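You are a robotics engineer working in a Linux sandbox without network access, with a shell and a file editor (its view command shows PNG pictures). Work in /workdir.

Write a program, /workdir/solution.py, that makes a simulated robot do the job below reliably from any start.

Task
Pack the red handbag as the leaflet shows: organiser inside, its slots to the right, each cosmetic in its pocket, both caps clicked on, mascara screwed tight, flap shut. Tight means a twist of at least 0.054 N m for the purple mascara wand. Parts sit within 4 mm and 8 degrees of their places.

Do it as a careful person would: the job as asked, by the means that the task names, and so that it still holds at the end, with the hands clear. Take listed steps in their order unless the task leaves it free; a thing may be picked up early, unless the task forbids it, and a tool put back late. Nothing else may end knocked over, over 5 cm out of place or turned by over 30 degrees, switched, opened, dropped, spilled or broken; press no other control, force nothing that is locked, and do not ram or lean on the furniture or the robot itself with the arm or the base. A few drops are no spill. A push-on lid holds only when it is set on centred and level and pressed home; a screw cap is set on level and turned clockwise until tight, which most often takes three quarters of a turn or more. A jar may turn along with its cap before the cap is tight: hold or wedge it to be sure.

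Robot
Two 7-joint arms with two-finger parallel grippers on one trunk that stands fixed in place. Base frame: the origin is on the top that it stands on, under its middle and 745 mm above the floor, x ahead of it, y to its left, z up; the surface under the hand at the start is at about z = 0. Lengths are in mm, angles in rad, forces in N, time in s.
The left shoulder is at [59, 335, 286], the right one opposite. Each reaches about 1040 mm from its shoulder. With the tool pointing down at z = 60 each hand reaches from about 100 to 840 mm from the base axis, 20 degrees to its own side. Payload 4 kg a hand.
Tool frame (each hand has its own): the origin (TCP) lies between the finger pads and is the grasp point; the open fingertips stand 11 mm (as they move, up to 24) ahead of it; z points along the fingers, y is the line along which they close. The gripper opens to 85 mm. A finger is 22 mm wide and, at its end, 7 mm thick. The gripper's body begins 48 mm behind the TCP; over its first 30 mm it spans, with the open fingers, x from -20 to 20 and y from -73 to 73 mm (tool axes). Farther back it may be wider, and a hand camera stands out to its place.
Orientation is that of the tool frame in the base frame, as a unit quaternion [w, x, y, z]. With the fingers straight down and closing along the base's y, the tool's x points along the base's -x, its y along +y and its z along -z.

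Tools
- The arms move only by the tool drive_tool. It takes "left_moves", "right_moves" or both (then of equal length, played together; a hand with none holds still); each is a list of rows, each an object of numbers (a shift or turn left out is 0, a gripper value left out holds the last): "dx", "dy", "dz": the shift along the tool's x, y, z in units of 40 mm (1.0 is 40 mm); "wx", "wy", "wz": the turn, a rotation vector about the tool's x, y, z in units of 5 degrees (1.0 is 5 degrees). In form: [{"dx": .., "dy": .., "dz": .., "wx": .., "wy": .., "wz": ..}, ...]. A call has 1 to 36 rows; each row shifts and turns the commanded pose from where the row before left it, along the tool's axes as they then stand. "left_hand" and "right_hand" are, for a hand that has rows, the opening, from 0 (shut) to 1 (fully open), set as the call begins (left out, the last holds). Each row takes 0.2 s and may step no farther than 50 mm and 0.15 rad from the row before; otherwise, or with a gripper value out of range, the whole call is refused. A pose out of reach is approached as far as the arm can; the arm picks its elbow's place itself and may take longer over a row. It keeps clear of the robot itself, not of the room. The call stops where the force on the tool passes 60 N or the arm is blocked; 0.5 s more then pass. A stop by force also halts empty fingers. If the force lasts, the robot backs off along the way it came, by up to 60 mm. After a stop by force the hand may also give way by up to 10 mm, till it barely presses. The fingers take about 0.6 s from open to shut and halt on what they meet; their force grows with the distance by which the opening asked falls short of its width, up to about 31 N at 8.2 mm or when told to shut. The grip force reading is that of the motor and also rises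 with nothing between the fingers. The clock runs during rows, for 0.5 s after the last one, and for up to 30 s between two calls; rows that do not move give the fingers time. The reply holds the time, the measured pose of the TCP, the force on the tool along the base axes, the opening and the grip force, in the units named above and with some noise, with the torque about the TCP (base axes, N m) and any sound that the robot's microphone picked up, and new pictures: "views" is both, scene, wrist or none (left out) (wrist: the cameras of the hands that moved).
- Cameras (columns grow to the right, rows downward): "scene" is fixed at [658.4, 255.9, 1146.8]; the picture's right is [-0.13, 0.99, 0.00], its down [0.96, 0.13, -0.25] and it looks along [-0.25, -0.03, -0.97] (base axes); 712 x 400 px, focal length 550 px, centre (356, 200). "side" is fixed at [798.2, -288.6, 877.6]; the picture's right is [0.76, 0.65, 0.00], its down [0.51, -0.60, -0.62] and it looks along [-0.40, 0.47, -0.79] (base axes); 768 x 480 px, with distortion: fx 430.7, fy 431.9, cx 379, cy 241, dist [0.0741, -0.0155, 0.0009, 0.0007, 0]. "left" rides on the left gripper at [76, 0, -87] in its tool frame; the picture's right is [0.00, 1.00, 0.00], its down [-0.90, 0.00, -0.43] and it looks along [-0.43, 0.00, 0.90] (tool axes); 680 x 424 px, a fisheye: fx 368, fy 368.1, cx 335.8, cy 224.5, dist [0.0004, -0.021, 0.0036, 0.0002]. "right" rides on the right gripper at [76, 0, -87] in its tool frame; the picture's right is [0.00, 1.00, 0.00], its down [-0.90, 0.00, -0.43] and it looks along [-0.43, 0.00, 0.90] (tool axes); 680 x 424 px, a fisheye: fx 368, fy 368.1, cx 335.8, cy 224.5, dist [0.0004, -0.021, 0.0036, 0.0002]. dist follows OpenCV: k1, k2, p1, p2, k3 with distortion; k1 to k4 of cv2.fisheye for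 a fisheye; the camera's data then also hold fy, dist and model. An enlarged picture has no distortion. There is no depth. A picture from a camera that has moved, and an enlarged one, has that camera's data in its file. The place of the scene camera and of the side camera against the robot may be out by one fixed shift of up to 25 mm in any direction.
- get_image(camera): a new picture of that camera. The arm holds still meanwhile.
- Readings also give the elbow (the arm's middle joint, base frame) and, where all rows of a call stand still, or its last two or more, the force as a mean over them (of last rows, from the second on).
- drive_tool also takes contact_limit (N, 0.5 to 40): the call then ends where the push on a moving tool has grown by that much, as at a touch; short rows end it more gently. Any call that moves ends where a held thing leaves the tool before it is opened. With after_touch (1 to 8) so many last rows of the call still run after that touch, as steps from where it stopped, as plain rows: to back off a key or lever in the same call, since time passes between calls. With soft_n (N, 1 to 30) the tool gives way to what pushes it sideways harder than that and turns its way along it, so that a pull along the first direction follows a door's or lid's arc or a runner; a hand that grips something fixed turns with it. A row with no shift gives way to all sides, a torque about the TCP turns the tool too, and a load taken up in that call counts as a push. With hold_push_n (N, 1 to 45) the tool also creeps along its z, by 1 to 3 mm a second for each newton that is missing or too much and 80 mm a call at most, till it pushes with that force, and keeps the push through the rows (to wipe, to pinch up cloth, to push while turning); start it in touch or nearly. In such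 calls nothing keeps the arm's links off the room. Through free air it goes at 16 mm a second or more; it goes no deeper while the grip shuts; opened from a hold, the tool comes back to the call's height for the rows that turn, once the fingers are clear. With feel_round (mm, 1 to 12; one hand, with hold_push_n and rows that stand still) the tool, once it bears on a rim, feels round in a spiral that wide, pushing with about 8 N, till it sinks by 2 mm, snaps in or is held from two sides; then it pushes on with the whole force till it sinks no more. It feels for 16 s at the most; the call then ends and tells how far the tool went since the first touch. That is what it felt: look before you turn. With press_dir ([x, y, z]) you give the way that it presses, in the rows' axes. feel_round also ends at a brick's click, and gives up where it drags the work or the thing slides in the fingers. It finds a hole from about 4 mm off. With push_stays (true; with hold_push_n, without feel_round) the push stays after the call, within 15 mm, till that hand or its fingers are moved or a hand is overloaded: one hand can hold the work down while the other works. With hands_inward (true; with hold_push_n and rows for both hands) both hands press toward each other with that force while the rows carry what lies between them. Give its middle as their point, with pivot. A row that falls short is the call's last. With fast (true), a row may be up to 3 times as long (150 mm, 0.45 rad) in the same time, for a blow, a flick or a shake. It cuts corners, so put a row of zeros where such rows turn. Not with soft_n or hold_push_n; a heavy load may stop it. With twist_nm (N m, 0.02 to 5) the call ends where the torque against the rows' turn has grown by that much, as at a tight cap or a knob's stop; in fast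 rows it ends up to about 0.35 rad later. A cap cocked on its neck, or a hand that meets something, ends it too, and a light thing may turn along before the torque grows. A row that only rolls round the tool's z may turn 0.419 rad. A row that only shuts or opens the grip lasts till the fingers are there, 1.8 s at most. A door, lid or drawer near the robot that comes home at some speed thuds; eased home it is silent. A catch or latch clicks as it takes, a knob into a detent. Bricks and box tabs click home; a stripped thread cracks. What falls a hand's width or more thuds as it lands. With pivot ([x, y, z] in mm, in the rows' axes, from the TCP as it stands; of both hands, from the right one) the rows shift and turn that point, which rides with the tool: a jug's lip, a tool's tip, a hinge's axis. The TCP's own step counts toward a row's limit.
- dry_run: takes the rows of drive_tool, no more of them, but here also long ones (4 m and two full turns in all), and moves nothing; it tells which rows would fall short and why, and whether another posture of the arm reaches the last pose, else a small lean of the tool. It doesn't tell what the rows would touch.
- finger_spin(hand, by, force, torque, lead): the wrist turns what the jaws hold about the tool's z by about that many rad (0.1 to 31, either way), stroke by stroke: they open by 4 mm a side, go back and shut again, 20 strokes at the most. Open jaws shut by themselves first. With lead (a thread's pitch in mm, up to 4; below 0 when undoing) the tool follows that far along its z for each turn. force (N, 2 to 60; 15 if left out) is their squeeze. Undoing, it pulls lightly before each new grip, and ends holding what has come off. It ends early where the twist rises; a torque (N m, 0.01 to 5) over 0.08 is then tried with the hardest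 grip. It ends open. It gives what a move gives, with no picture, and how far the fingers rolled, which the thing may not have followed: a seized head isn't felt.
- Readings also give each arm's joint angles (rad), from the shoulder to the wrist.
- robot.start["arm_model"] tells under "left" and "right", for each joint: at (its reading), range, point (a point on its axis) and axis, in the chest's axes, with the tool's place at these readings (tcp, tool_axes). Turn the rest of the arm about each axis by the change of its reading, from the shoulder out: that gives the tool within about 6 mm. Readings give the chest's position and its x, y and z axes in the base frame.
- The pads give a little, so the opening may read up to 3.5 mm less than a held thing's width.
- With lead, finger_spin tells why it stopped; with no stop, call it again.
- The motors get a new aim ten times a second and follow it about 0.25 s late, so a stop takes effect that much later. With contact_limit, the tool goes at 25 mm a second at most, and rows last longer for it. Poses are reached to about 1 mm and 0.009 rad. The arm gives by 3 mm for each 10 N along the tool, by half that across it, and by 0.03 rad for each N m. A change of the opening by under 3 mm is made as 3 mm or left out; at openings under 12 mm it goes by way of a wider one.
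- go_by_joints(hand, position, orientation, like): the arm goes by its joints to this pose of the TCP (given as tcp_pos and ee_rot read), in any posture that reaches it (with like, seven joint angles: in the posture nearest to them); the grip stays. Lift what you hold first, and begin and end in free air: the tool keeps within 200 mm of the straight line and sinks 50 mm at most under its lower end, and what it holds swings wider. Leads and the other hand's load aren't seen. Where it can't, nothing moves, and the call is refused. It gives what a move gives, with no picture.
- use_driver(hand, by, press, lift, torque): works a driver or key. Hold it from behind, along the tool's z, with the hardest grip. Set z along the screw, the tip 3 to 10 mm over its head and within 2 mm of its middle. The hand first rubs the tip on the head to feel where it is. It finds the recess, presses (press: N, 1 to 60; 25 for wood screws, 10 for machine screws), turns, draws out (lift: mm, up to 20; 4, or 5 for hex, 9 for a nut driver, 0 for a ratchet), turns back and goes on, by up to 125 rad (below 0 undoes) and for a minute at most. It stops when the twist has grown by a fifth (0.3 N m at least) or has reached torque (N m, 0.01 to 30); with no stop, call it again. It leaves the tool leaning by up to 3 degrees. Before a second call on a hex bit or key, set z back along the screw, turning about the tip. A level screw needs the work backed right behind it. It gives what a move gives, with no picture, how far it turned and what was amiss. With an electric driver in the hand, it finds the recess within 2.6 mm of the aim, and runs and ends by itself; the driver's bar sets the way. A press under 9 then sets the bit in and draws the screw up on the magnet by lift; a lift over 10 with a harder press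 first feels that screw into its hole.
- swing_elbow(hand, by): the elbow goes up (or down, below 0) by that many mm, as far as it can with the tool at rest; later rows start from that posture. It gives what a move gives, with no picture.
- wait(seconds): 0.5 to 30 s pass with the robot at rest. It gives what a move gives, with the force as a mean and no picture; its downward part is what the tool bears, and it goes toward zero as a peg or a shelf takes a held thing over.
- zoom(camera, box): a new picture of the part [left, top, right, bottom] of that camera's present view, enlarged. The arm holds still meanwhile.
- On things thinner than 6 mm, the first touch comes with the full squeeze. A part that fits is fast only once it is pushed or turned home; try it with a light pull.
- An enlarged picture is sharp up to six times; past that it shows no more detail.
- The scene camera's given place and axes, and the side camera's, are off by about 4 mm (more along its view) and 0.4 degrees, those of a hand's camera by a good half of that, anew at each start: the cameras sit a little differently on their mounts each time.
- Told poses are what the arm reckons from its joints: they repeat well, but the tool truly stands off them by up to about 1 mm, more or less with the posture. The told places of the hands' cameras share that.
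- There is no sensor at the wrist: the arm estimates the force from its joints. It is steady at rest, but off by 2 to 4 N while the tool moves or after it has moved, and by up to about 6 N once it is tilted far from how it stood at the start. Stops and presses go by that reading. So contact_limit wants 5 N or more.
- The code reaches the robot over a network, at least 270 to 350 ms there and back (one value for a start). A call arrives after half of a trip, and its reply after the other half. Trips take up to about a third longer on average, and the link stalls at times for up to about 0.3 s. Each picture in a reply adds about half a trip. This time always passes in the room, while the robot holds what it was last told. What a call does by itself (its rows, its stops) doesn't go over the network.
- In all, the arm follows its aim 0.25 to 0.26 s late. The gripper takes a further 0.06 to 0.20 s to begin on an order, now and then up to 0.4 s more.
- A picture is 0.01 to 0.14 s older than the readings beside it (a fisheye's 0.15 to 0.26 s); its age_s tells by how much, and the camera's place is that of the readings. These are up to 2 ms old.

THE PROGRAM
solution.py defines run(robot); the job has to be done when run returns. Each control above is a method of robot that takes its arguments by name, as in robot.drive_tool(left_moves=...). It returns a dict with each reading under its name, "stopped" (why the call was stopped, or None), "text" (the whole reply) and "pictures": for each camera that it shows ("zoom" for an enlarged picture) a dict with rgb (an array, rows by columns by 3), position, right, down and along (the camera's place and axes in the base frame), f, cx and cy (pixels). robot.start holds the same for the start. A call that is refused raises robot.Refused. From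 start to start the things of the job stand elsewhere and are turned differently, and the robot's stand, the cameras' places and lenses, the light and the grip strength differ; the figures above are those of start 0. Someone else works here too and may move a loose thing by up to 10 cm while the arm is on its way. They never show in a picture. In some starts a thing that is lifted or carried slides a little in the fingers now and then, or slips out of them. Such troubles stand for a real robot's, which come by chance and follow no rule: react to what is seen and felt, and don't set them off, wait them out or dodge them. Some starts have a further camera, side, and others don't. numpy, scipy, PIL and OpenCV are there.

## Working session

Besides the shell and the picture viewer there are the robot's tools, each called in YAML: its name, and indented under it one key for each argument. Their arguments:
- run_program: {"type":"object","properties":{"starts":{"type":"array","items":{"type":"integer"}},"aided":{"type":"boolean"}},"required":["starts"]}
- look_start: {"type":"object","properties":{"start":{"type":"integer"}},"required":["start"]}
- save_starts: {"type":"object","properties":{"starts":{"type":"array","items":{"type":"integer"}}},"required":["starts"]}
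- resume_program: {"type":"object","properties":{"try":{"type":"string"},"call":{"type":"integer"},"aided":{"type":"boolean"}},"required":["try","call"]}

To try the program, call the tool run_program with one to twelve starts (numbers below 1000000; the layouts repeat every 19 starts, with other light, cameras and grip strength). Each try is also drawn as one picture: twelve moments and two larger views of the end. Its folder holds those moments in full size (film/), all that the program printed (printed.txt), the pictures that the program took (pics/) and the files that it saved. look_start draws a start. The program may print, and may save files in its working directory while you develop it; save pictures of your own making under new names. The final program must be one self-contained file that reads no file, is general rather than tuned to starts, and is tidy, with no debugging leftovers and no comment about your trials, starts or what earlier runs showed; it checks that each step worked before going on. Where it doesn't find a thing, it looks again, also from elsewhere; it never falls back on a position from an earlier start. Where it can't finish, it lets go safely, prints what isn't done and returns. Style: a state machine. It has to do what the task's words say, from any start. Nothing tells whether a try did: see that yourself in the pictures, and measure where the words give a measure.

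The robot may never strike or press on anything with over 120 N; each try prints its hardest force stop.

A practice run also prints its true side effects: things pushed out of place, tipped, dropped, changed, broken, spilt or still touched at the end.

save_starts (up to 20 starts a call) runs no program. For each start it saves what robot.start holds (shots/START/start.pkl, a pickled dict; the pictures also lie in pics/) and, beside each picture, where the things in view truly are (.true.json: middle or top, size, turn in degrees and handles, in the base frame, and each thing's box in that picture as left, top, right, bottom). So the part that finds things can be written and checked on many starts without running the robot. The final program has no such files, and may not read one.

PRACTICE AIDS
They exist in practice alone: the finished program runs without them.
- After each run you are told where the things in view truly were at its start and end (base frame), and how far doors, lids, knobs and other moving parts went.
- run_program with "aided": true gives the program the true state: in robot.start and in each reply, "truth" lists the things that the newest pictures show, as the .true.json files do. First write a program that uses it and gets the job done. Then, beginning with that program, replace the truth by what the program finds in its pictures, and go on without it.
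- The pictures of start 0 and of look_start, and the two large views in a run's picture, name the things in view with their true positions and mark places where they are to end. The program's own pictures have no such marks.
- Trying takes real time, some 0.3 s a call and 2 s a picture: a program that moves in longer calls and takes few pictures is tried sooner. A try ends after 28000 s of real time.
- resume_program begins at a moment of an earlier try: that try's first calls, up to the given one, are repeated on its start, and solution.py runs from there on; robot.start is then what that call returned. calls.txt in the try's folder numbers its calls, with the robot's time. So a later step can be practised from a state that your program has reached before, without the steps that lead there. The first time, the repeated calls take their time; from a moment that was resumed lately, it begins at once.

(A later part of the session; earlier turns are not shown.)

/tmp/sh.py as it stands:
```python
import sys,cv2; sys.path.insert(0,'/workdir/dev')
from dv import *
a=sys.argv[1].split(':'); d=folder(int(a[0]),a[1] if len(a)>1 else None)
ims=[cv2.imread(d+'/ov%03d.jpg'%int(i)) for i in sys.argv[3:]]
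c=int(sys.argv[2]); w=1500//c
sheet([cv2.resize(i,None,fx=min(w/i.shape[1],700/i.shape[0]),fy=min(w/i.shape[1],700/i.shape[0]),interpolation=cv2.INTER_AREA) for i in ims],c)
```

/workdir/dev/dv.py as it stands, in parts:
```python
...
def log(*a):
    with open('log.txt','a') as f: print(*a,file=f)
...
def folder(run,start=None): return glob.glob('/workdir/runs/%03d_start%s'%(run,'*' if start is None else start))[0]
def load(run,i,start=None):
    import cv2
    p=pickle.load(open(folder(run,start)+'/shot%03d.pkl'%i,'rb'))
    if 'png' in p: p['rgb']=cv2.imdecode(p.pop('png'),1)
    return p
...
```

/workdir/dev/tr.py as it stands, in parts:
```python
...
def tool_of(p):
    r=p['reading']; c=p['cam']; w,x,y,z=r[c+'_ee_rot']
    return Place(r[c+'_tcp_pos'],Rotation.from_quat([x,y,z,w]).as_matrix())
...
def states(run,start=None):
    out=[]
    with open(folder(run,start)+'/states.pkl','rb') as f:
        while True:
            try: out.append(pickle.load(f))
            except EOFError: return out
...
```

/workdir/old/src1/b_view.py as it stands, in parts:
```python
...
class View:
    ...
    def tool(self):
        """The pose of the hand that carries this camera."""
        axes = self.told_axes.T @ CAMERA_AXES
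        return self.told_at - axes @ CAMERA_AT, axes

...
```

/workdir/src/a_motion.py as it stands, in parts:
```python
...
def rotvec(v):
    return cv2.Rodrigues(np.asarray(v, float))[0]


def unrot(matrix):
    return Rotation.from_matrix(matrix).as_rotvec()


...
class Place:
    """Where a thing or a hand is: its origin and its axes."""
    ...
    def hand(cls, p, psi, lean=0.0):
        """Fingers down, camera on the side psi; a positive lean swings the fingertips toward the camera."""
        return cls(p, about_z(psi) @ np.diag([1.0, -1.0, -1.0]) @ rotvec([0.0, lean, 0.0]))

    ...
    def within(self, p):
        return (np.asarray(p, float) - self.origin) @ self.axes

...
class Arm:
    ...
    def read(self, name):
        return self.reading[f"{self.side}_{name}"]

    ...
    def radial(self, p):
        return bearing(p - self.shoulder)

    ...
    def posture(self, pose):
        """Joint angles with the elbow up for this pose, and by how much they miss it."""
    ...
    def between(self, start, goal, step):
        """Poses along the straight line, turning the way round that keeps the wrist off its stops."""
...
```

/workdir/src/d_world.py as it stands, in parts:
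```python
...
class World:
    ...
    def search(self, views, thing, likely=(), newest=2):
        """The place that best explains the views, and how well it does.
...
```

```bash
cd /workdir && cat > /tmp/t.sh <<'E'
#!/bin/bash
# usage: t.sh run start pattern before after [nth]
f=/workdir/runs/$(printf %03d $1)_start$2/log.txt
n=$(grep -n -- "$3" $f | sed -n "${6:-1}p" | cut -d: -f1)
sed -n "$((n-$4>1?n-$4:1)),$((n+$5))p" $f | sed 's/stopped in row.*force on the tool changed.*t \([0-9.]*\)$/TOUCH t \1/; s/ ([0-9.]*s)$//' | cut -c1-${W:-210}
E
chmod +x /tmp/t.sh; W=420 /tmp/t.sh 30 10 TROUBLE 3 4; echo; W=420 /tmp/t.sh 30 5 TROUBLE 4 3; echo; /tmp/t.sh 30 0 TROUBLE 6 0;  echo; /tmp/t.sh 30 0 "TROUBLE the handbag" 6 0; echo; /tmp/t.sh 30 4 "TROUBLE the perfume cap" 10 16; echo;  /tmp/t.sh 30 13 "TROUBLE the top" 36 0
```

```text
    search organiser -> organiser [177.9  87.5  72. ] -45.8 0.91 TRUE [178.0, 87.0, 72.0] 44.0 t0
    search perfume -> None 0.00 TRUE [300.0, 313.0, 40.0] -170.0 t0
 #10 drive l 7 {'left_hand': 1.0} [149.9, 119.2, 334.2] F [0.2, -0.3, 0.2] op 85.0 stopped in row 6 (left hand): the arm was blocked (upper arm on something outside); the commanded pose is now the measured one the left forearm leant on something, up to 45 N | hardest press of base, trunk or arm so far: 40 N | stopped in row 6 (left hand): the arm was blocked (upper arm on something outside); the commanded pose is now
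!! TROUBLE the left hand was stopped on its way
== RECOVER organiser call 10 t 31.9
== SURVEY organiser call 10 t 31.9
 #11 drive l 3  [149.8, 119.5, 380.2] F [0.0, -0.3, 0.3] op 85.0  hardest press of base, trunk or arm so far: 40 N t 33.4
 #12 go_by l 0  [420.2, 560.8, 400.1] F [0.2, -1.6, 0.2] op 85.0  hardest press of base, trunk or arm so far: 40 N t 37.0

== CHOOSE organiser call 42 t 89.3
== FIND perfume call 42 t 89.3
 #43 drive l 3  [333.1, 296.7, 337.5] F [0.6, 0.0, 0.1] op 85.1   t 91.5
 #44 drive l 10 {'left_hand': 1.0} [231.8, 258.1, 336.9] F [0.9, 0.7, -0.8] op 85.1 stopped in row 5 (left hand): the arm was blocked (upper arm on something outside); the commanded pose is now the measured one the left upper arm leant on something, up to 64 N | hardest press of base, trunk or arm so far: 61 N | stopped in row 5 (left hand): the arm was blocked (upper arm on something outside); the commanded pose is 
!! TROUBLE the left hand was stopped on its way
== RECOVER perfume call 44 t 93.9
== FIND perfume call 44 t 93.9
 #45 drive l 6 {'left_hand': 1.0} [215.4, 240.9, 335.6] F [0.9, 0.2, -0.2] op 85.1 stopped in row 3 (left hand): the arm was blocked (upper arm on something outside); the commanded pose is now the measured one the left upper arm leant on something, up to 55 N | hardest press of base, trunk or arm so far: 61 N | stopped in row 3 (left hand): the arm was blocked (upper arm on something outside); the commanded pose is n

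== CENTRE serum call 309 t 593.0
 #310 drive l 14 {'left_hand': 1.0} [321.1, 293.0, 250.2] F [1.9, -0.2, -1.6] op 85.2   t 597.2
 #311 shot 54 left 
    refit handbag [306.3 293.9 120.6] -0.3 share 0.56 moved [0.5 0.2 0. ] TRUE [356.0, 293.0, 80.0] 90.0 t0 ov073
    borne_out handbag 0.84
    refit organiser [356.8 294.1  78. ] -0.2 share 0.33 moved [-0.2 -0.7  0. ] TRUE [358.0, 294.0, 78.0] 89.0 t0 ov074
!! TROUBLE the organiser is no longer where it was

    borne_out organiser 0.67
== CHOOSE serum call 319 t 606.8
== SHUT None call 319 t 606.8
 #320 drive l 5 {'left_hand': 0.59} [202.8, 224.4, 283.5] F [1.8, 0.1, -0.8] op 50.5   t 609.6
 #321 shot 59 left 
    refit handbag [306.4 294.1 120.6] -0.4 share 0.00 moved [0. 0. 0.] TRUE [356.0, 293.0, 80.0] 90.0 t0 ov081
!! TROUBLE the handbag is no longer where it was

    plan perfume cap left cost 0.00 direct True tcp [433. 136.  56.] psi -92 axis [ 0.  0. -1.] open 37 out 1 landing None
 #111 drive l 23 {'left_hand': 0.44} [433.2, 136.8, 161.2] F [1.1, 0.4, 0.7] op 36.7   t 219.4
 #112 drive l 2  [432.1, 135.8, 125.2] F [0.4, 1.1, 0.9] op 36.7   t 220.6
 #113 shot 26 left 
    refit perfume cap [433.2 134.1  35. ] -1.9 share 0.85 moved [ 0.6 -2.   0. ] TRUE [432.0, 134.0, 35.0] 88.0 t0 ov030
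    borne_out perfume cap 0.95
 #114 drive l 3  [432.9, 134.8, 86.1] F [1.6, 0.1, 0.6] op 36.7   t 222.6
 #115 drive l 9 {'contact_limit': 6.0} [432.7, 133.7, 55.8] F [1.4, 0.6, 0.8] op 36.7   t 225.3
 #116 drive l 1 {'left_hand': 0.0} [432.7, 133.6, 55.6] F [1.3, 0.7, 0.7] op 0.0   t 226.7
 #117 drive l 1 {'left_hand': 0.39} [432.7, 133.6, 55.6] F [1.6, 0.7, 0.8] op 32.8   t 228.2
!! TROUBLE the perfume cap is not between the fingers
== RECOVER perfume cap call 117 t 228.2
 #118 drive l 8  [432.9, 134.1, 172.8] F [0.2, 0.8, -0.2] op 32.8   t 230.6
== FIND perfume cap call 118 t 230.6
 #119 drive l 5 {'left_hand': 1.0} [434.3, 181.0, 334.5] F [-0.1, 0.0, 0.5] op 85.2   t 232.5
 #120 shot 27 left 
    search perfume cap -> perfume cap [421.3 224.1  35. ] 0.0 0.80 TRUE [419.0, 225.0, 35.0] 97.0 t0
 #121 drive l 8 {'left_hand': 1.0} [457.8, 396.4, 164.4] F [-0.5, 0.2, 1.1] op 85.2   t 235.8
 #122 drive l 2  [459.1, 395.0, 161.4] F [-1.2, 0.6, 0.8] op 85.2   t 237.0
 #123 shot 28 left 
 #124 drive l 2  [459.1, 395.1, 164.5] F [-0.7, 1.9, -0.4] op 85.2   t 238.8
 #125 drive l 8 {'left_hand': 1.0} [363.2, 142.3, 187.7] F [1.0, 1.6, 0.8] op 85.2   t 241.4
 #126 shot 29 left 
    search perfume cap -> perfume cap [418.6 225.3  35. ] 0.0 0.72 TRUE [419.0, 225.0, 35.0] 97.0 t0
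    refit perfume cap [418.6 225.1  35. ] 0.0 share 0.46 moved [-0.  -0.1  0. ] TRUE [419.0, 225.0, 35.0] 97.0 t0 ov031
    hollowness perfume cap (np.float32(-0.0060833693), np.float64(26.0)) ov032
    hollowness perfume cap (np.float32(-0.002434492), np.float64(26.0)) ov033

    plan perfume left cost 0.00 direct True tcp [179.  55.  68.] psi -90 axis [ 0.  0. -1.] open 37 out 1 landing None
 #54 drive l 10 {'left_hand': 0.44} [178.0, 56.5, 161.4] F [-0.4, -0.1, 1.6] op 37.5   t 120.5
 #55 drive l 2  [179.0, 55.2, 137.5] F [-0.5, 1.0, 0.6] op 37.5   t 121.7
 #56 shot 17 left 
    refit perfume [176.6  54.   40. ] 0.0 share 0.79 moved [-2.5 -1.2  0. ] TRUE [177.0, 55.0, 40.0] -115.0 t0 ov014
    borne_out perfume 0.81
 #57 drive l 4  [177.3, 53.7, 97.3] F [-1.0, 1.2, -0.4] op 37.5   t 124.0
 #58 drive l 9 {'contact_limit': 6.0} [176.1, 53.9, 67.4] F [0.3, 0.9, 0.7] op 37.5   t 126.8
 #59 drive l 1 {'left_hand': 0.0} [176.3, 53.8, 67.6] F [0.2, 1.0, 0.6] op 22.8   t 128.2
 #60 drive l 9  [176.1, 54.2, 218.1] F [0.4, 2.3, 0.3] op 22.8   t 130.9
== INSERT perfume call 60 t 130.9
 #61 drive l 2  [176.2, 53.9, 242.1] F [-1.3, 1.2, -0.3] op 22.8   t 132.2
 #62 drive l 8  [361.8, 258.8, 242.7] F [-1.5, -0.1, 1.4] op 22.8   t 134.7
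 #63 drive l 2  [360.4, 257.6, 217.9] F [0.7, 2.0, 2.2] op 22.8   t 136.0
 #64 shot 18 left 
    hold perfume shift [-0.6  0.7  1.4] turn [-0.3 -0.  -0. ] share 0.67 agree 0.66 [360.2 258.3 188.9] TRUE [360.0, 258.0, 190.0] -115.0 t0 ov015
    refit organiser [362.  289.3  78. ] -0.4 share 0.98 moved [ 0.4 -0.3  0. ] TRUE [360.0, 290.0, 78.0] 90.0 t0 ov016
    borne_out organiser 0.88
 #65 drive l 5  [362.0, 257.6, 151.7] F [1.1, 0.9, 3.4] op 22.8   t 138.8
 #66 shot 19 left 
    hold perfume shift [-3.  -0.2  5.4] turn [ 0.2 -0.7  0. ] share 0.78 agree 0.64 [362.4 260.8 117.4] TRUE [362.0, 259.0, 124.0] -115.0 t0 ov017
    refit organiser [361.6 289.2  78. ] -0.5 share 0.51 moved [-0.4 -0.1  0. ] TRUE [360.0, 290.0, 78.0] 90.0 t0 ov018
 #67 drive l 2  [360.8, 255.7, 147.1] F [1.2, 1.6, 1.7] op 22.8   t 141.0
 #68 drive l 2  [361.5, 254.4, 140.9] F [-0.5, 1.8, 2.4] op 22.8   t 142.3
 #69 drive l 9 {'contact_limit': 6.0} [362.5, 255.5, 130.4] F [-0.1, 0.8, 3.4] op 22.8 TOUCH t 144.4
 #70 drive l 1 {'left_hand': 0.32} [362.0, 255.4, 130.3] F [0.1, 1.0, 1.1] op 27.6   t 145.7
 #71 drive l 4  [361.5, 255.5, 174.8] F [-0.3, 1.2, -0.7] op 27.6   t 147.3
== CHECK perfume call 71 t 147.3
 #72 drive l 2 {'left_hand': 1.0} [361.7, 257.9, 214.9] F [1.2, 1.0, 0.9] op 85.1   t 149.1
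 #73 shot 20 left 
    refit organiser [362.1 289.4  78. ] -0.4 share 0.51 moved [0.5 0.2 0. ] TRUE [360.0, 290.0, 78.0] 90.0 t0 ov019
    borne_out organiser 0.75
    borne_out perfume 0.30
 #74 drive l 1 {'left_hand': 0.0} [361.7, 257.9, 214.7] F [1.0, 1.0, 1.1] op 0.0   t 151.6
 #75 drive l 6 {'left_hand': 0.0} [361.7, 258.7, 148.5] F [-0.3, 0.3, 1.5] op 0.0   t 153.7
 #76 drive l 8 {'contact_limit': 6.0} [361.8, 258.8, 143.7] F [0.7, 0.6, 3.2] op 0.0 TOUCH t 155.5
!! TROUBLE the top of the perfume is not felt where it should be
```

```bash
cd /workdir && tail -n 3 runs/030_start5/calls.txt | cut -c1-600; ls runs/030_start5/film runs/030_start10/film; python3 - <<'E'
exec(open('/workdir/dev/tr.py').read())
st=pickle.load(open('runs/030_start5/start.pkl','rb')); m=st['arm_model']['left']
print(np.array(m['point']),np.array(m['axis']).round(2),m['range'],m['at'])
for s in (5,10,13,0,4,9):
    print(s)
    for f in sorted(glob.glob('runs/030_start%d/shot*.pkl'%s))[:(14 if s in (5,) else 6 if s==10 else 0)]:
        r=pickle.load(open(f,'rb'))['reading']; print(f[-7:-4],r['left_tcp_pos'],r['left_elbow'],np.array(r['left_joint angles']))
E
python3 - <<'E'
import cv2,glob,numpy as np
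a=[cv2.imread(f) for f in sorted(glob.glob('/workdir/runs/030_start5/film/*'))]; b=[cv2.imread(f) for f in sorted(glob.glob('/workdir/runs/030_start10/film/*'))]
print([x.shape for x in a])
cv2.imwrite('/workdir/my/a.png',np.vstack([np.hstack([a[9],a[10]]),np.hstack([b[3],b[5]])]))
E
```

```text
51 104.7 s drive_tool
52 106.1 s drive_tool
53 109.6 s go_by_joints
runs/030_start10/film:
00_0s.png
01_18s.png
02_37s.png
03_43s.png
04_56s.png
05_75s.png
06_90s.png
07_101s.png
08_121s.png
09_134s.png
10_153s.png
11_173s.png

runs/030_start5/film:
00_0s.png
01_18s.png
02_18s.png
03_34s.png
04_43s.png
05_56s.png
06_61s.png
07_77s.png
08_83s.png
09_95s.png
10_101s.png
11_110s.png
[[  60.   330.  -128.3]
 [  61.9  335.     0. ]
 [ 110.1  323.3  204.6]
 [ 159.2  300.2  407.9]
 [ 342.5  399.2  416.4]
 [ 434.2  452.1  421.2]
 [ 434.2  452.1  253.8]] [[ 0.    0.   -1.  ]
 [ 0.36  0.93  0.  ]
 [ 0.22 -0.08  0.97]
 [-0.5   0.85  0.19]
 [ 0.86  0.5   0.05]
 [-0.5   0.87  0.  ]
 [-0.    0.   -1.  ]] [[-3.05433, 3.05433], [-2.19911, 2.19911], [-3.05433, 3.05433], [0.03491, 2.53073], [-3.05433, 3.05433], [-2.04204, 2.04204], [-3.05433, 3.05433]] [0.36809, 0.23597, 0.9156, 1.37846, -0.18605, 1.6167, -2.6166]
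5
000 [420.3, 560.3, 400.4] [153.9, 393.0, 691.0] [-0.54  0.27  0.04  1.24 -0.01  1.63  0.08]
001 [420.3, 560.3, 400.4] [153.9, 393.0, 691.0] [-0.54  0.27  0.04  1.24 -0.01  1.63  0.08]
002 [332.2, 323.7, 375.3] [-70.9, 287.0, 683.0] [-0.35 -0.33 -0.24  1.93 -0.11  1.24  0.13]
003 [393.9, 11.2, 335.3] [203.8, 304.1, 680.9] [ 0.23  0.37 -0.97  1.53  0.59  1.32 -1.31]
004 [233.5, 25.6, 230.7] [188.0, 299.9, 685.8] [ 0.29  0.33 -0.97  1.89  0.31  1.09 -1.74]
005 [249.3, 70.1, 229.0] [243.1, 359.1, 664.0] [-0.1   0.47 -1.41  1.97  0.51  1.15 -0.56]
006 [297.5, 69.8, 230.3] [363.0, 377.2, 575.0] [-0.11  0.83 -1.69  1.89  0.84  1.44  0.48]
007 [270.3, 36.2, 188.7] [237.1, 299.0, 665.9] [ 0.22  0.45 -0.99  1.93  0.44  1.   -1.43]
008 [311.1, 296.8, 270.7] [19.0, 311.9, 703.9] [-0.56 -0.1  -0.61  2.06 -0.07  1.16 -0.04]
009 [334.2, 296.2, 249.8] [-19.1, 296.0, 698.1] [-0.47 -0.2  -0.52  2.23 -0.11  0.83 -0.01]
010 [333.2, 296.1, 249.8] [-21.0, 300.2, 698.1] [-0.43 -0.2  -0.48  2.24 -0.09  0.83 -0.03]
10
000 [420.3, 560.3, 400.3] [154.0, 395.1, 691.2] [-0.56  0.27  0.02  1.24 -0.    1.63  0.07]
001 [420.3, 560.3, 400.3] [154.0, 395.1, 691.2] [-0.56  0.27  0.02  1.24 -0.    1.63  0.07]
002 [423.9, 227.1, 375.0] [50.7, 334.0, 706.9] [-0.21 -0.01 -0.32  1.7  -0.21  1.23  0.76]
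003 [237.7, -20.7, 334.7] [76.0, 335.0, 706.0] [ 0.21  0.05 -1.01  1.79  0.18  1.05 -0.47]
004 [420.2, 560.8, 400.1] [154.1, 395.8, 691.0] [-0.57  0.28  0.01  1.24 -0.01  1.63  0.07]
005 [420.2, 560.8, 400.1] [154.1, 395.8, 691.0] [-0.57  0.28  0.01  1.24 -0.01  1.63  0.07]
13
0
4
9
[(400, 640, 3), (400, 640, 3), (400, 640, 3), (400, 640, 3), (400, 640, 3), (400, 640, 3), (400, 640, 3), (400, 640, 3), (400, 640, 3), (400, 640, 3), (400, 640, 3), (400, 640, 3)]
```

View /workdir/my/a.png

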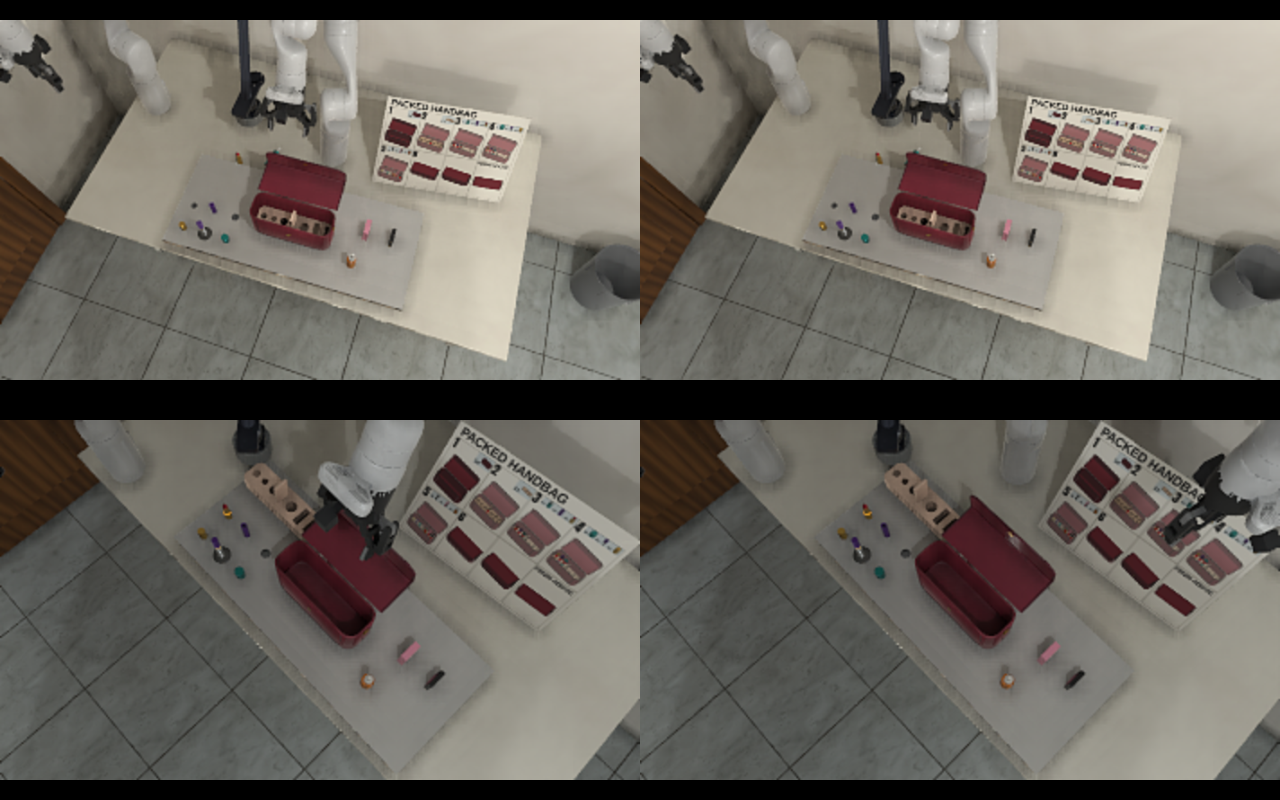

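```bash
cd /workdir && grep -h "leant" runs/030_start{5,10,13}/log.txt | sed 's/ F .*commanded pose is now the measured one the/ /; s/|.*//' | cut -c1-150 | head -24; cat > /tmp/e1.py <<'E'
exec(open('/workdir/dev/tr.py').read())
class R:
    class Refused(Exception): pass
def elbow(h,pose):
    j,_=h.posture(pose); turn,shift=np.eye(3),np.zeros(3)
    for point,axis,angle in list(zip(h.points,h.axes,j-h.zero))[:3]:
        step=rotvec(axis*angle); shift=shift+turn@(point-step@point); turn=turn@step
    return turn@h.points[3]+shift
for s,blocked in ((5,[(231.8,258.1,336.9),(215.4,240.9,335.6)]),(10,[(149.9,119.2,334.2)]),(13,[]),(0,[]),(4,[]),(9,[])):
    r=R(); r.start=pickle.load(open('runs/030_start%d/start.pkl'%s,'rb')); J=Job(r); h=J.hands[0]
    B=Place(*[d for d in states(30,s) if 'handbag' in d['places']][-1]['places']['handbag'])
    print(s,'shoulder in bag frame',B.within(h.shoulder),'L',np.linalg.norm(h.tool.origin-h.points[5]),np.linalg.norm(h.points[3]-h.points[1]),np.linalg.norm(h.points[5]-h.points[3]))
    E=[]
    for f in sorted(glob.glob('runs/030_start%d/shot*.pkl'%s)):
        p=pickle.load(open(f,'rb'))
        if p['cam']=='left': E.append((B.within(p['reading']['left_elbow'])[0],B.within(elbow(h,tool_of(p)))[0]))
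    print('  rearmost real/pred',np.array(sorted(E)[:4]).round().tolist(),'worst pred-real',max(b-a for a,b in E if a<-250))
    for b in blocked:
        b=np.array(b); print('  blocked',[B.within(elbow(h,Place.hand(b,h.radial(b)+t,.3))).round() for t in (0,.8,-.8)])
E
python3 /tmp/e1.py
```

```text
 #44 drive l 10 {'left_hand': 1.0} [231.8, 258.1, 336.9]  left upper arm leant on something, up to 64 N 
 #45 drive l 6 {'left_hand': 1.0} [215.4, 240.9, 335.6]  left upper arm leant on something, up to 55 N 
 #46 drive l 3 {'left_hand': 1.0} [204.2, 242.0, 331.4]  left upper arm leant on something, up to 62 N 
 #47 drive l 3 {'left_hand': 1.0} [208.2, 242.7, 328.5]  left upper arm leant on something, up to 69 N 
 #48 drive l 3 {'left_hand': 1.0} [197.5, 241.4, 329.1]  left upper arm leant on something, up to 29 N 
 #49 drive l 3 {'left_hand': 1.0} [189.7, 242.5, 327.8]  left upper arm leant on something, up to 71 N 
 #50 drive l 3 {'left_hand': 1.0} [194.1, 242.0, 326.1]  left upper arm leant on something, up to 66 N 
 #51 drive l 3 {'left_hand': 1.0} [183.7, 241.3, 327.4]  left upper arm leant on something, up to 57 N 
 #52 drive l 3  [183.8, 241.2, 379.9] F [0.7, 0.8, -0.9] op 85.1  the left upper arm leant on something, up to 12 N 
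 #10 drive l 7 {'left_hand': 1.0} [149.9, 119.2, 334.2]  left forearm leant on something, up to 45 N 
 #19 drive l 7 {'left_hand': 1.0} [140.7, 130.4, 331.9]  left upper arm leant on something, up to 130 N 
 #20 drive l 3  [141.1, 131.1, 380.1] F [0.9, -0.7, -0.2] op 85.0  the left upper arm leant on something, up to 26 N 
 #21 go_by l 0  [420.2, 559.9, 399.8] F [1.3, -0.6, -0.3] op 85.0  the left upper arm leant on something, up to 15 N 
 #28 drive l 7 {'left_hand': 1.0} [150.3, 121.4, 334.1]  left forearm leant on something, up to 48 N 
 #37 drive l 7 {'left_hand': 1.0} [149.8, 121.1, 333.3]  left forearm leant on something, up to 42 N 
 #46 drive l 7 {'left_hand': 1.0} [148.8, 120.1, 332.8]  left upper arm leant on something, up to 52 N 
 #55 drive l 7 {'left_hand': 1.0} [140.5, 128.0, 334.0]  left forearm leant on something, up to 45 N 
 #56 drive l 3  [139.9, 128.3, 380.4] F [-0.6, 0.8, 0.5] op 85.0  the left forearm leant on something, up to 14 N 
 #64 drive l 7 {'left_hand': 1.0} [142.0, 127.6, 334.2]  left forearm leant on something, up to 45 N 
 #65 drive l 3  [141.2, 128.0, 380.0] F [2.6, 0.0, -1.9] op 85.0  the left forearm leant on something, up to 17 N 
 #73 drive l 7 {'left_hand': 1.0} [150.2, 118.9, 334.7]  left forearm leant on something, up to 45 N 
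 #94 drive l 2  [83.9, 454.3, 335.1] F [-0.2, 0.4, 2.7] op 85.1  the left forearm leant on something, up to 54 N 
 #96 drive l 13 {'left_hand': 1.0} [562.9, 594.5, 334.2] F [-1.3, 0.6, 1.0] op 85.1  the left forearm leant on something, up to 67 N 
 #117 drive l 8 {'left_hand': 1.0} [134.0, 459.6, 335.5]  left upper arm leant on something, up to 54 N 
5 shoulder in bag frame [-306.33   44.12  285.8 ] L 309.5000161550884 420.78586002858987 314.4447487238418
  rearmost real/pred [[-440.0, -441.0], [-390.0, -382.0], [-388.0, -381.0], [-350.0, -347.0]] worst pred-real 7.613106062961947
  blocked [array([-521.,   94.,  645.]), array([-416.,  178.,  668.]), array([-479.,   32.,  670.])]
  blocked [array([-529.,   99.,  639.]), array([-398.,  198.,  665.]), array([-485.,   47.,  668.])]
10 shoulder in bag frame [-364.51 -169.34  285.9 ] L 309.50008077543373 420.8451496690914 314.4589321358196
  rearmost real/pred [[-373.0, -374.0], [-372.0, -374.0], [-371.0, -371.0], [-371.0, -372.0]] worst pred-real -0.1331260462835644
  blocked [array([-541., -164.,  667.]), array([-459.,  -82.,  685.]), array([-493., -171.,  686.])]
13 shoulder in bag frame [-302.2    42.58  285.7 ] L 309.5018739846336 420.7761400079619 314.4213415148533
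  rearmost real/pred [[-559.0, -304.0], [-548.0, -315.0], [-545.0, -286.0], [-545.0, -306.0]] worst pred-real 259.89772474559334
0 shoulder in bag frame [-298.21   38.32  285.8 ] L 309.5 420.79264489769787 314.4168252495404
  rearmost real/pred [[-460.0, -165.0], [-452.0, -164.0], [-449.0, -441.0], [-434.0, -441.0]] worst pred-real 295.6535131466764
4 shoulder in bag frame [-284.11   -3.86  285.8 ] L 309.50008077543373 420.8210783694181 314.4929093000349
  rearmost real/pred [[-418.0, -424.0], [-392.0, -314.0], [-392.0, -393.0], [-389.0, -264.0]] worst pred-real 162.0590735567996
9 shoulder in bag frame [-254.93   19.42  285.8 ] L 309.5003231016085 420.792240898047 314.46031546126767
  rearmost real/pred [[-425.0, -434.0], [-399.0, -203.0], [-394.0, -395.0], [-394.0, -397.0]] worst pred-real 196.340586943823
```

```bash
cd /workdir && cat > /tmp/e2.py <<'E'
exec(open('/workdir/dev/tr.py').read())
class R:
    class Refused(Exception): pass
def chain(h,j):
    turn,shift=np.eye(3),np.zeros(3); P=[];A=[]
    for point,axis,angle in zip(h.points,h.axes,j-h.zero):
        P.append(turn@point+shift); A.append(turn@axis)
        step=rotvec(axis*angle); shift=shift+turn@(point-step@point); turn=turn@step
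    return np.array(P),np.array(A),Place(shift,turn)@h.tool
def sim(h,j,poses,w=np.ones(7)):
    j=j.copy()
    for g in poses:
        for _ in range(6):
            P,A,T=chain(h,j); Jm=np.r_[np.cross(A,T.origin-P).T/1000,A.T]*w
            e=np.r_[(g.origin-T.origin)/1000,unrot(g.axes@T.axes.T)]
            j+=w*(Jm.T@np.linalg.solve(Jm@Jm.T+1e-5*np.eye(6),e))
    return j
for s in (0,):
    r=R(); r.start=pickle.load(open('runs/030_start%d/start.pkl'%s,'rb')); J=Job(r); h=J.hands[0]
    S=[pickle.load(open(f,'rb')) for f in sorted(glob.glob('runs/030_start%d/shot*.pkl'%s))]
    S=[p for p in S if p['cam']=='left']
    for k,(a,b) in enumerate(zip(S,S[1:])):
        ja,jb=[np.array(p['reading']['left_joint angles']) for p in (a,b)]
        j=sim(h,ja,h.between(tool_of(a),tool_of(b),10.))
        if k<36: print(k,np.array(b['reading']['left_tcp_pos']).round(),'psi',round(np.degrees(tool_of(b).psi)),'elb',np.array(b['reading']['left_elbow']).round(),'sim',chain(h,j)[0][3].round(),jb)
E
python3 /tmp/e2.py
```

```text
0 [367.   3. 335.] psi 0 elb [196. 304. 683.] sim [207. 307. 680.] [ 0.25  0.35 -1.02  1.56  0.59  1.32 -1.35]
1 [209.  24. 231.] psi 17 elb [187. 302. 686.] sim [185. 302. 687.] [ 0.28  0.33 -1.05  1.92  0.32  1.08 -1.76]
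2 [228.  68. 229.] psi -58 elb [255. 359. 658.] sim [253. 358. 659.] [-0.09  0.5  -1.51  2.    0.55  1.17 -0.64]
3 [274.  63. 230.] psi -132 elb [378. 359. 561.] sim [379. 359. 559.] [-0.05  0.87 -1.75  1.91  0.86  1.49  0.42]
4 [250.  34. 189.] psi 0 elb [238. 298. 666.] sim [238. 298. 666.] [ 0.22  0.46 -1.06  1.96  0.47  1.   -1.5 ]
5 [296. 295. 271.] psi 0 elb [  6. 302. 702.] sim [ 71. 496. 673.] [-0.59 -0.14 -0.62  2.08 -0.09  1.18 -0.01]
6 [320. 293. 250.] psi -1 elb [-36. 289. 694.] sim [-36. 276. 692.] [-0.46 -0.24 -0.49  2.26 -0.15  0.85  0.06]
7 [509. 404. 173.] psi -3 elb [186. 406. 680.] sim [185. 407. 680.] [-0.5   0.36 -0.37  1.98  0.14  0.54  0.11]
8 [448.  98. 174.] psi -23 elb [200. 299. 682.] sim [198. 297. 682.] [ 0.26  0.35 -0.39  2.    0.38  0.55 -0.51]
9 [522. 238. 138.] psi -90 elb [314. 410. 612.] sim [314. 408. 613.] [-0.28  0.7  -0.76  1.66  0.55  1.    0.91]
10 [356. 262. 217.] psi -90 elb [125. 389. 698.] sim [125. 389. 697.] [-0.64  0.22 -1.01  2.04  0.23  0.99  1.08]
11 [357. 262. 152.] psi -91 elb [184. 405. 681.] sim [184. 406. 681.] [-0.49  0.36 -0.89  2.16  0.4   0.79  0.92]
12 [356. 262. 215.] psi -90 elb [129. 392. 696.] sim [128. 390. 697.] [-0.64  0.23 -1.02  2.04  0.24  0.99  1.08]
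13 [370.  34. 150.] psi 60 elb [229. 233. 659.] sim [228. 232. 659.] [ 0.55  0.48 -0.29  1.8   0.18  0.88 -1.97]
14 [357. 229. 220.] psi 90 elb [114. 323. 703.] sim [114. 324. 703.] [ 0.22  0.13 -0.11  2.03  0.02  0.99 -1.92]
15 [357. 227. 153.] psi 90 elb [159. 312. 694.] sim [159. 312. 694.] [ 0.24  0.24 -0.11  2.16  0.03  0.73 -1.93]
16 [357. 228. 215.] psi 90 elb [118. 324. 703.] sim [117. 322. 703.] [ 0.21  0.14 -0.14  2.04  0.02  0.97 -1.92]
17 [369. -36. 147.] psi 60 elb [248. 192. 636.] sim [246. 190. 637.] [ 0.66  0.59 -0.32  1.63  0.21  0.96 -2.1 ]
18 [356. 197. 218.] psi 90 elb [122. 316. 702.] sim [123. 319. 702.] [ 0.3   0.15 -0.13  2.01  0.03  0.98 -2.01]
19 [357. 195. 150.] psi 90 elb [168. 301. 692.] sim [168. 301. 691.] [ 0.32  0.27 -0.13  2.13  0.04  0.73 -2.03]
20 [357. 196. 215.] psi 90 elb [127. 317. 701.] sim [126. 315. 701.] [ 0.27  0.17 -0.16  2.    0.02  0.97 -2.02]
21 [449. 104. 126.] psi -90 elb [321. 327. 616.] sim [323. 330. 614.] [ 0.04  0.68 -0.77  1.75  0.58  0.95  0.53]
22 [356. 262. 182.] psi -90 elb [158. 406. 688.] sim [158. 406. 688.] [-0.59  0.31 -1.    2.11  0.34  0.89  0.96]
23 [358. 257. 170.] psi -90 elb [194. 385. 681.] sim [194. 386. 681.] [-0.34  0.36 -0.9   2.09  0.5   0.96  0.72]
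24 [356. 261. 215.] psi -90 elb [126. 390. 697.] sim [127. 393. 696.] [-0.64  0.23 -1.01  2.05  0.23  0.98  1.09]
25 [638. -80. 144.] psi -109 elb [434. 219. 443.] sim [434. 219. 443.] [ 0.31  1.2  -0.84  0.57  0.49  1.43  1.2 ]
26 [321. -45. 143.] psi -121 elb [341. 302. 598.] sim [336. 300. 602.] [ 0.13  0.75 -1.01  1.81  0.47  0.81  0.84]
27 [286.  -7. 144.] psi 60 elb [217. 219. 660.] sim [158. 183. 668.] [ 0.65  0.48 -0.46  1.88  0.28  0.85 -2.29]
28 [358. 196. 203.] psi 90 elb [136. 320. 700.] sim [138. 323. 699.] [ 0.21  0.19 -0.25  2.03  0.07  0.93 -2.06]
29 [357. 196. 180.] psi 90 elb [152. 321. 696.] sim [150. 317. 697.] [ 0.15  0.23 -0.3   2.08  0.08  0.84 -2.07]
30 [356. 196. 215.] psi 90 elb [127. 322. 701.] sim [129. 325. 701.] [ 0.19  0.16 -0.26  2.01  0.06  0.97 -2.06]
31 [450.  33. 191.] psi -90 elb [331. 301. 606.] sim [331. 301. 607.] [ 0.13  0.72 -0.91  1.5   0.58  1.22  0.45]
32 [357. 228. 242.] psi -90 elb [139. 407. 692.] sim [139. 408. 692.] [-0.69  0.28 -1.23  1.96  0.29  1.1   0.91]
33 [358. 229. 210.] psi -90 elb [161. 411. 686.] sim [161. 412. 686.] [-0.61  0.33 -1.16  2.03  0.36  1.    0.83]
34 [358. 229. 216.] psi -90 elb [107. 293. 702.] sim [160. 412. 686.] [ 0.77  0.13  0.51  2.05 -0.08  0.97  1.35]
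35 [320. 293. 250.] psi 0 elb [-19. 392. 695.] sim [-20. 391. 695.] [ 0.61 -0.24  0.32  2.29  0.19  0.85 -0.39]
```

```bash
cd /workdir && python3 /tmp/sh.py 30:13 3 15 17 19; cp my/a.png my/b.png; python3 /tmp/sh.py 30:4 3 31 32 33; python3 -c "
import cv2,numpy as np
cv2.imwrite('/workdir/my/a.png',np.vstack([cv2.imread('/workdir/my/b.png'),cv2.imread('/workdir/my/a.png')]))"; grep -h "  hold " runs/030_start*/log.txt | awk '{print}' | sed 's/ ([0-9.]*s)$//; s/    hold //' | python3 -c "
import sys,re
import numpy as np
for l in sys.stdin:
    m=re.findall(r'\[([^\]]*)\]',l); v=[np.array(x.replace(',',' ').split(),float) for x in m]
    d=v[2]-v[3]
    if abs(v[0]).max()>1.3 or abs(v[1]).max()>1.5 or abs(d).max()>2.2: print(l.strip()[:170])
"
```

```text
perfume cap shift [0.9 0.6 1.1] turn [-0.   8.2 -0. ] share 0.58 agree 0.73 [356.2 262.7 160.9] TRUE [356.0, 262.0, 162.0] 90.0 t1 ov029
perfume cap shift [ 0.2 -0.1  0.8] turn [-0.   7.1  0. ] share 0.69 agree 0.61 [357.6 263.  148.1] TRUE [357.0, 260.0, 150.0] 90.0 t8 ov031
lipstick cap shift [0.8 0.4 0.4] turn [-0.  -1.7 -0.1] share 0.87 agree 0.83 [284.3  -5.   79. ] TRUE [284.0, -6.0, 81.0] -89.0 t0 ov038
perfume shift [-0.6  0.7  1.4] turn [-0.3 -0.  -0. ] share 0.67 agree 0.66 [360.2 258.3 188.9] TRUE [360.0, 258.0, 190.0] -115.0 t0 ov015
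perfume shift [-3.  -0.2  5.4] turn [ 0.2 -0.7  0. ] share 0.78 agree 0.64 [362.4 260.8 117.4] TRUE [362.0, 259.0, 124.0] -115.0 t0 ov017
perfume shift [-0.2  0.9  1.2] turn [-0.7  0.7  0. ] share 0.66 agree 0.77 [344.9 297.7 122.2] TRUE [344.0, 296.0, 125.0] 88.0 t1 ov012
lipstick shift [-1.2  0.7  1.7] turn [ 0.  -1.3  0.2] share 0.81 agree 0.75 [266.7  52.8  90.4] TRUE [264.0, 52.0, 91.0] -143.0 t0 ov023
lipstick shift [-2.7 -0.5  5.2] turn [ 0.2 -1.3  0. ] share 0.71 agree 0.36 [341.8 230.1 180.8] TRUE [341.0, 231.0, 186.0] -112.0 t1 ov025
lipstick shift [ 0.   0.5 -0.2] turn [-0.1  0.2 -0. ] share 0.77 agree 0.38 [342.  231.3 117.4] TRUE [342.0, 233.0, 123.0] -113.0 t1 ov027
blusher compact shift [-1.4 -0.4  1.5] turn [-0.2  0.2  0.3] share 0.95 agree 0.15 [349.4 428.8 179.2] TRUE [349.0, 428.0, 181.0] 88.0 t0 ov062
blusher compact shift [1.  0.7 0.6] turn [-0.1  0.3 -0.1] share 1.00 agree 0.09 [349.3 427.7 112.8] TRUE [349.0, 427.0, 115.0] 88.0 t1 ov064
highlighter carton shift [-1.1  0.3  4.5] turn [ 0.1 -0.2  0.3] share 0.94 agree 0.77 [348.4 395.1 181.7] TRUE [349.0, 395.0, 186.0] 87.0 t0 ov068
highlighter carton shift [ 0.7  0.  -0.3] turn [0.1 0.  0. ] share 0.94 agree 0.85 [348.  396.1 119.6] TRUE [349.0, 396.0, 124.0] 88.0 t0 ov070
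serum shift [-1.1 -0.2  1.5] turn [ 0.5 -1.8  0. ] share 0.69 agree 0.82 [347.9 360.9 128.1] TRUE [348.0, 360.0, 130.0] 87.0 t0 ov076
perfume shift [-0.5  0.5  1.5] turn [-0.2  0.6  0. ] share 0.70 agree 0.76 [312.9 276.8 121.7] TRUE [313.0, 275.0, 124.0] 89.0 t1 ov018
lipstick shift [-0.6 -0.1  1.6] turn [-0.4  0.4 -0. ] share 0.68 agree 0.44 [311.8 212.1 183.2] TRUE [312.0, 212.0, 184.0] 120.0 t1 ov028
lipstick cap shift [-0.9 -0.   1.6] turn [  0.  -17.3  -0.3] share 0.71 agree 0.91 [234.6   9.6  64.7] TRUE [236.0, 9.0, 67.0] -60.0 t90 ov043
highlighter carton shift [-0.5  0.3  2. ] turn [-1.   0.2  0.1] share 0.90 agree 0.90 [316.1 379.4 183.9] TRUE [317.0, 378.0, 186.0] 89.0 t1 ov069
```

View /workdir/my/a.png

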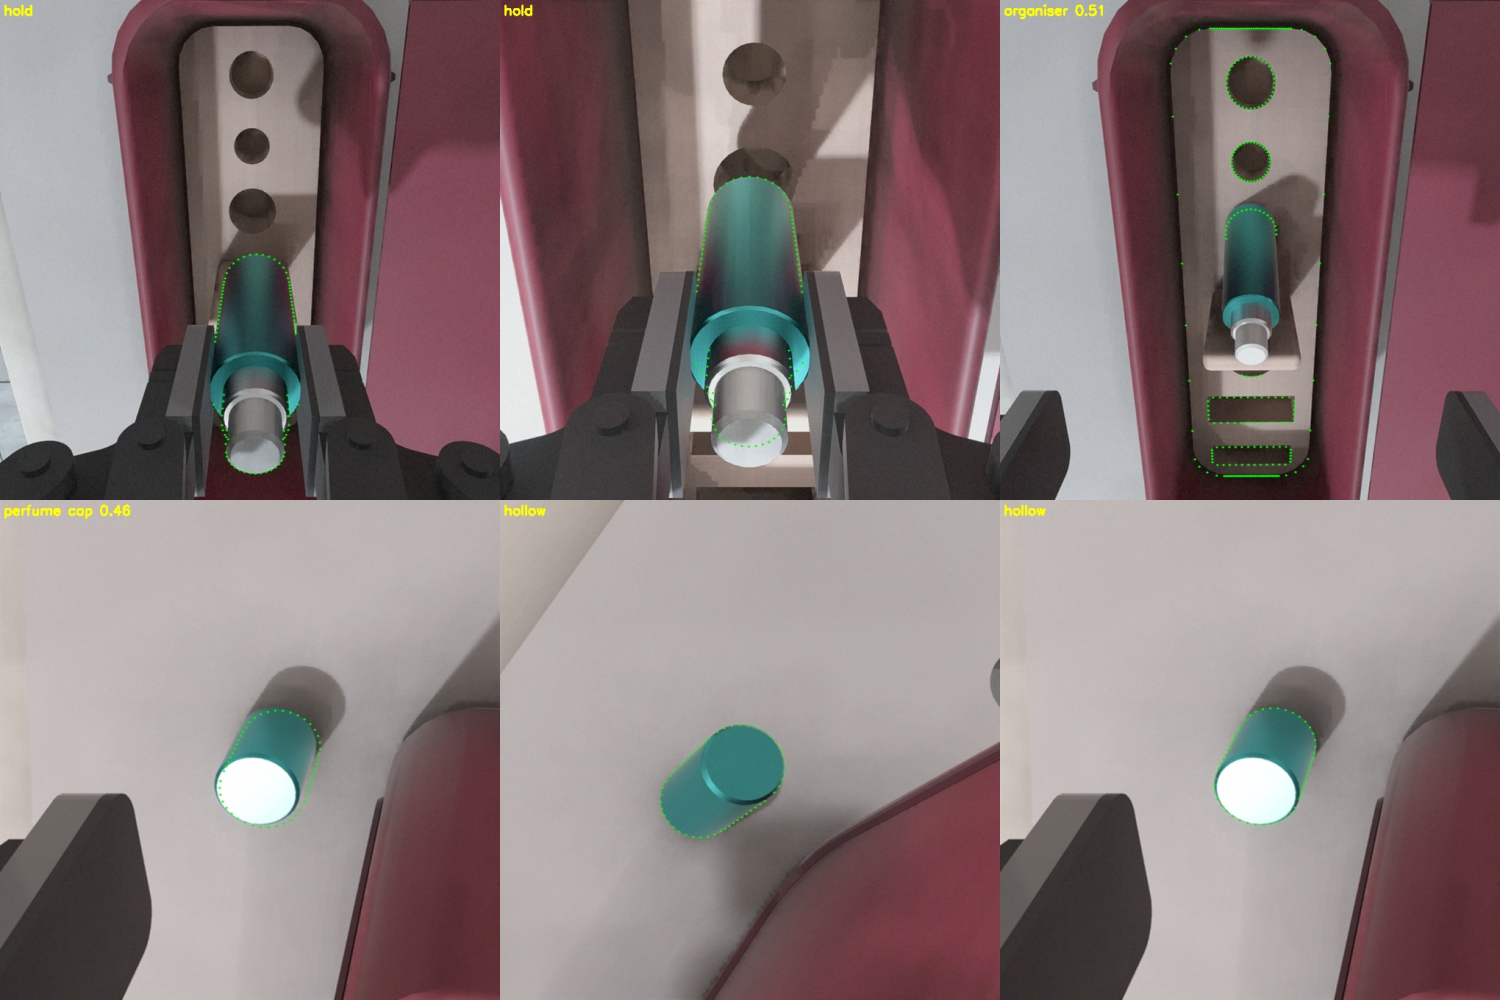

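```bash
cd /workdir && cat > /tmp/k1.py <<'E'
exec(open('/workdir/dev/tr.py').read())
import re
run=int(sys.argv[1])
for s in map(int,sys.argv[2:]):
    d=[x for x in states(run,s) if x['calibrated']][0]; m=d['cams']['left'][0]
    print(s,'mount',m[:3],np.degrees(m[3:]))
    E={}
    for l in open(folder(run,s)+'/log.txt'):
        a=re.search(r'shot (\d+) left',l)
        if a: k=int(a.group(1))
        a=re.match(r'\s+refit ([a-z ]+) \[([^\]]*)\].*share ([0-9.]+).*TRUE \[([^\]]*)\]',l)
        if a and a.group(1) not in('handbag','work board') and float(a.group(3))>.45:
            e=np.array(a.group(2).split(),float)-np.array(a.group(4).split(','),float); T=tool_of(load(run,k,s)); 
            E.setdefault((a.group(1)=='organiser',int(round(np.degrees(T.psi)/90))*90),[]).append(e[:2])
    for k,v in sorted(E.items()): print('   ',k,len(v),'base',np.mean(v,0),'sd',np.std(v,0))
E
python3 /tmp/k1.py 30 0 4 9 13; grep -h "refit organiser" runs/030_start*/log.txt | head -0; for s in 0 4 9 13 5; do /tmp/t.sh 30 $s "== CHOOSE" 3 0 | head -1; done
```

```text
0 mount [-0.27 -1.11  1.92] [0.08 0.1  0.04]
    (False, -90) 6 base [-1.    0.02] sd [0.69 0.44]
    (False, 0) 2 base [-0.45  0.15] sd [0.25 0.05]
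    (False, 90) 4 base [-0.18 -0.43] sd [0.29 0.49]
    (True, -90) 13 base [-0.37  0.43] sd [0.53 0.37]
    (True, 0) 8 base [-0.71  0.59] sd [0.28 0.37]
    (True, 90) 10 base [ 0.02 -0.05] sd [0.4  0.58]
4 mount [1.18 1.81 2.57] [-0.02 -0.04  0.  ]
    (False, -90) 6 base [ 0.55 -0.05] sd [0.63 0.77]
    (False, 0) 4 base [0.88 0.18] sd [0.84 0.31]
    (False, 90) 5 base [0.86 0.22] sd [0.61 0.4 ]
    (True, -90) 12 base [ 0.95 -0.08] sd [0.44 0.39]
    (True, 0) 8 base [0.48 0.25] sd [0.33 0.32]
    (True, 90) 12 base [ 0.72 -0.02] sd [0.51 0.35]
9 mount [ 2.11  1.64 -3.41] [-0.11  0.04  0.1 ]
    (False, -180) 2 base [-0.4  -0.05] sd [0.   0.05]
    (False, -90) 5 base [0.2  0.64] sd [0.28 0.71]
    (False, 0) 2 base [0.05 1.45] sd [0.05 0.15]
    (False, 90) 3 base [-0.33  0.53] sd [0.33 0.34]
    (True, -180) 1 base [0.5 1. ] sd [0. 0.]
    (True, -90) 11 base [0.28 1.13] sd [0.48 0.52]
    (True, 0) 9 base [0.09 1.41] sd [0.32 0.35]
    (True, 90) 10 base [-0.14  1.49] sd [0.53 0.85]
13 mount [0.15 0.44 2.23] [ 0.06 -0.07 -0.03]
    (False, -90) 1 base [-0.4 -1. ] sd [0. 0.]
    (True, -90) 5 base [ 1.08 -1.32] sd [1.02 0.84]
    (True, 0) 4 base [ 1.17 -0.75] sd [0.65 0.74]
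    refit organiser [250.3  34.   72. ] -0.1 share 0.77 moved [ 0.8 -0.3  0. ] TRUE [251.0, 34.0, 72.0] 90.0 t0 ov001
    refit organiser [231.1  73.4  72. ] -2.1 share 0.90 moved [-2.8  1.1  0. ] TRUE [230.0, 73.0, 72.0] 88.0 t0 ov001
    refit organiser [201.5  50.   72. ] -1.2 share 0.87 moved [-1.8  0.6  0. ] TRUE [201.0, 49.0, 72.0] 89.0 t0 ov001
    refit organiser [255.   30.3  72. ] -0.4 share 0.86 moved [-1.3  0.2  0. ] TRUE [255.0, 32.0, 72.0] 90.0 t0 ov001
    refit organiser [270.6  36.1  72. ] 1.4 share 0.77 moved [-2.5  0.7  0. ] TRUE [270.0, 36.0, 72.0] 91.0 t0 ov001
```

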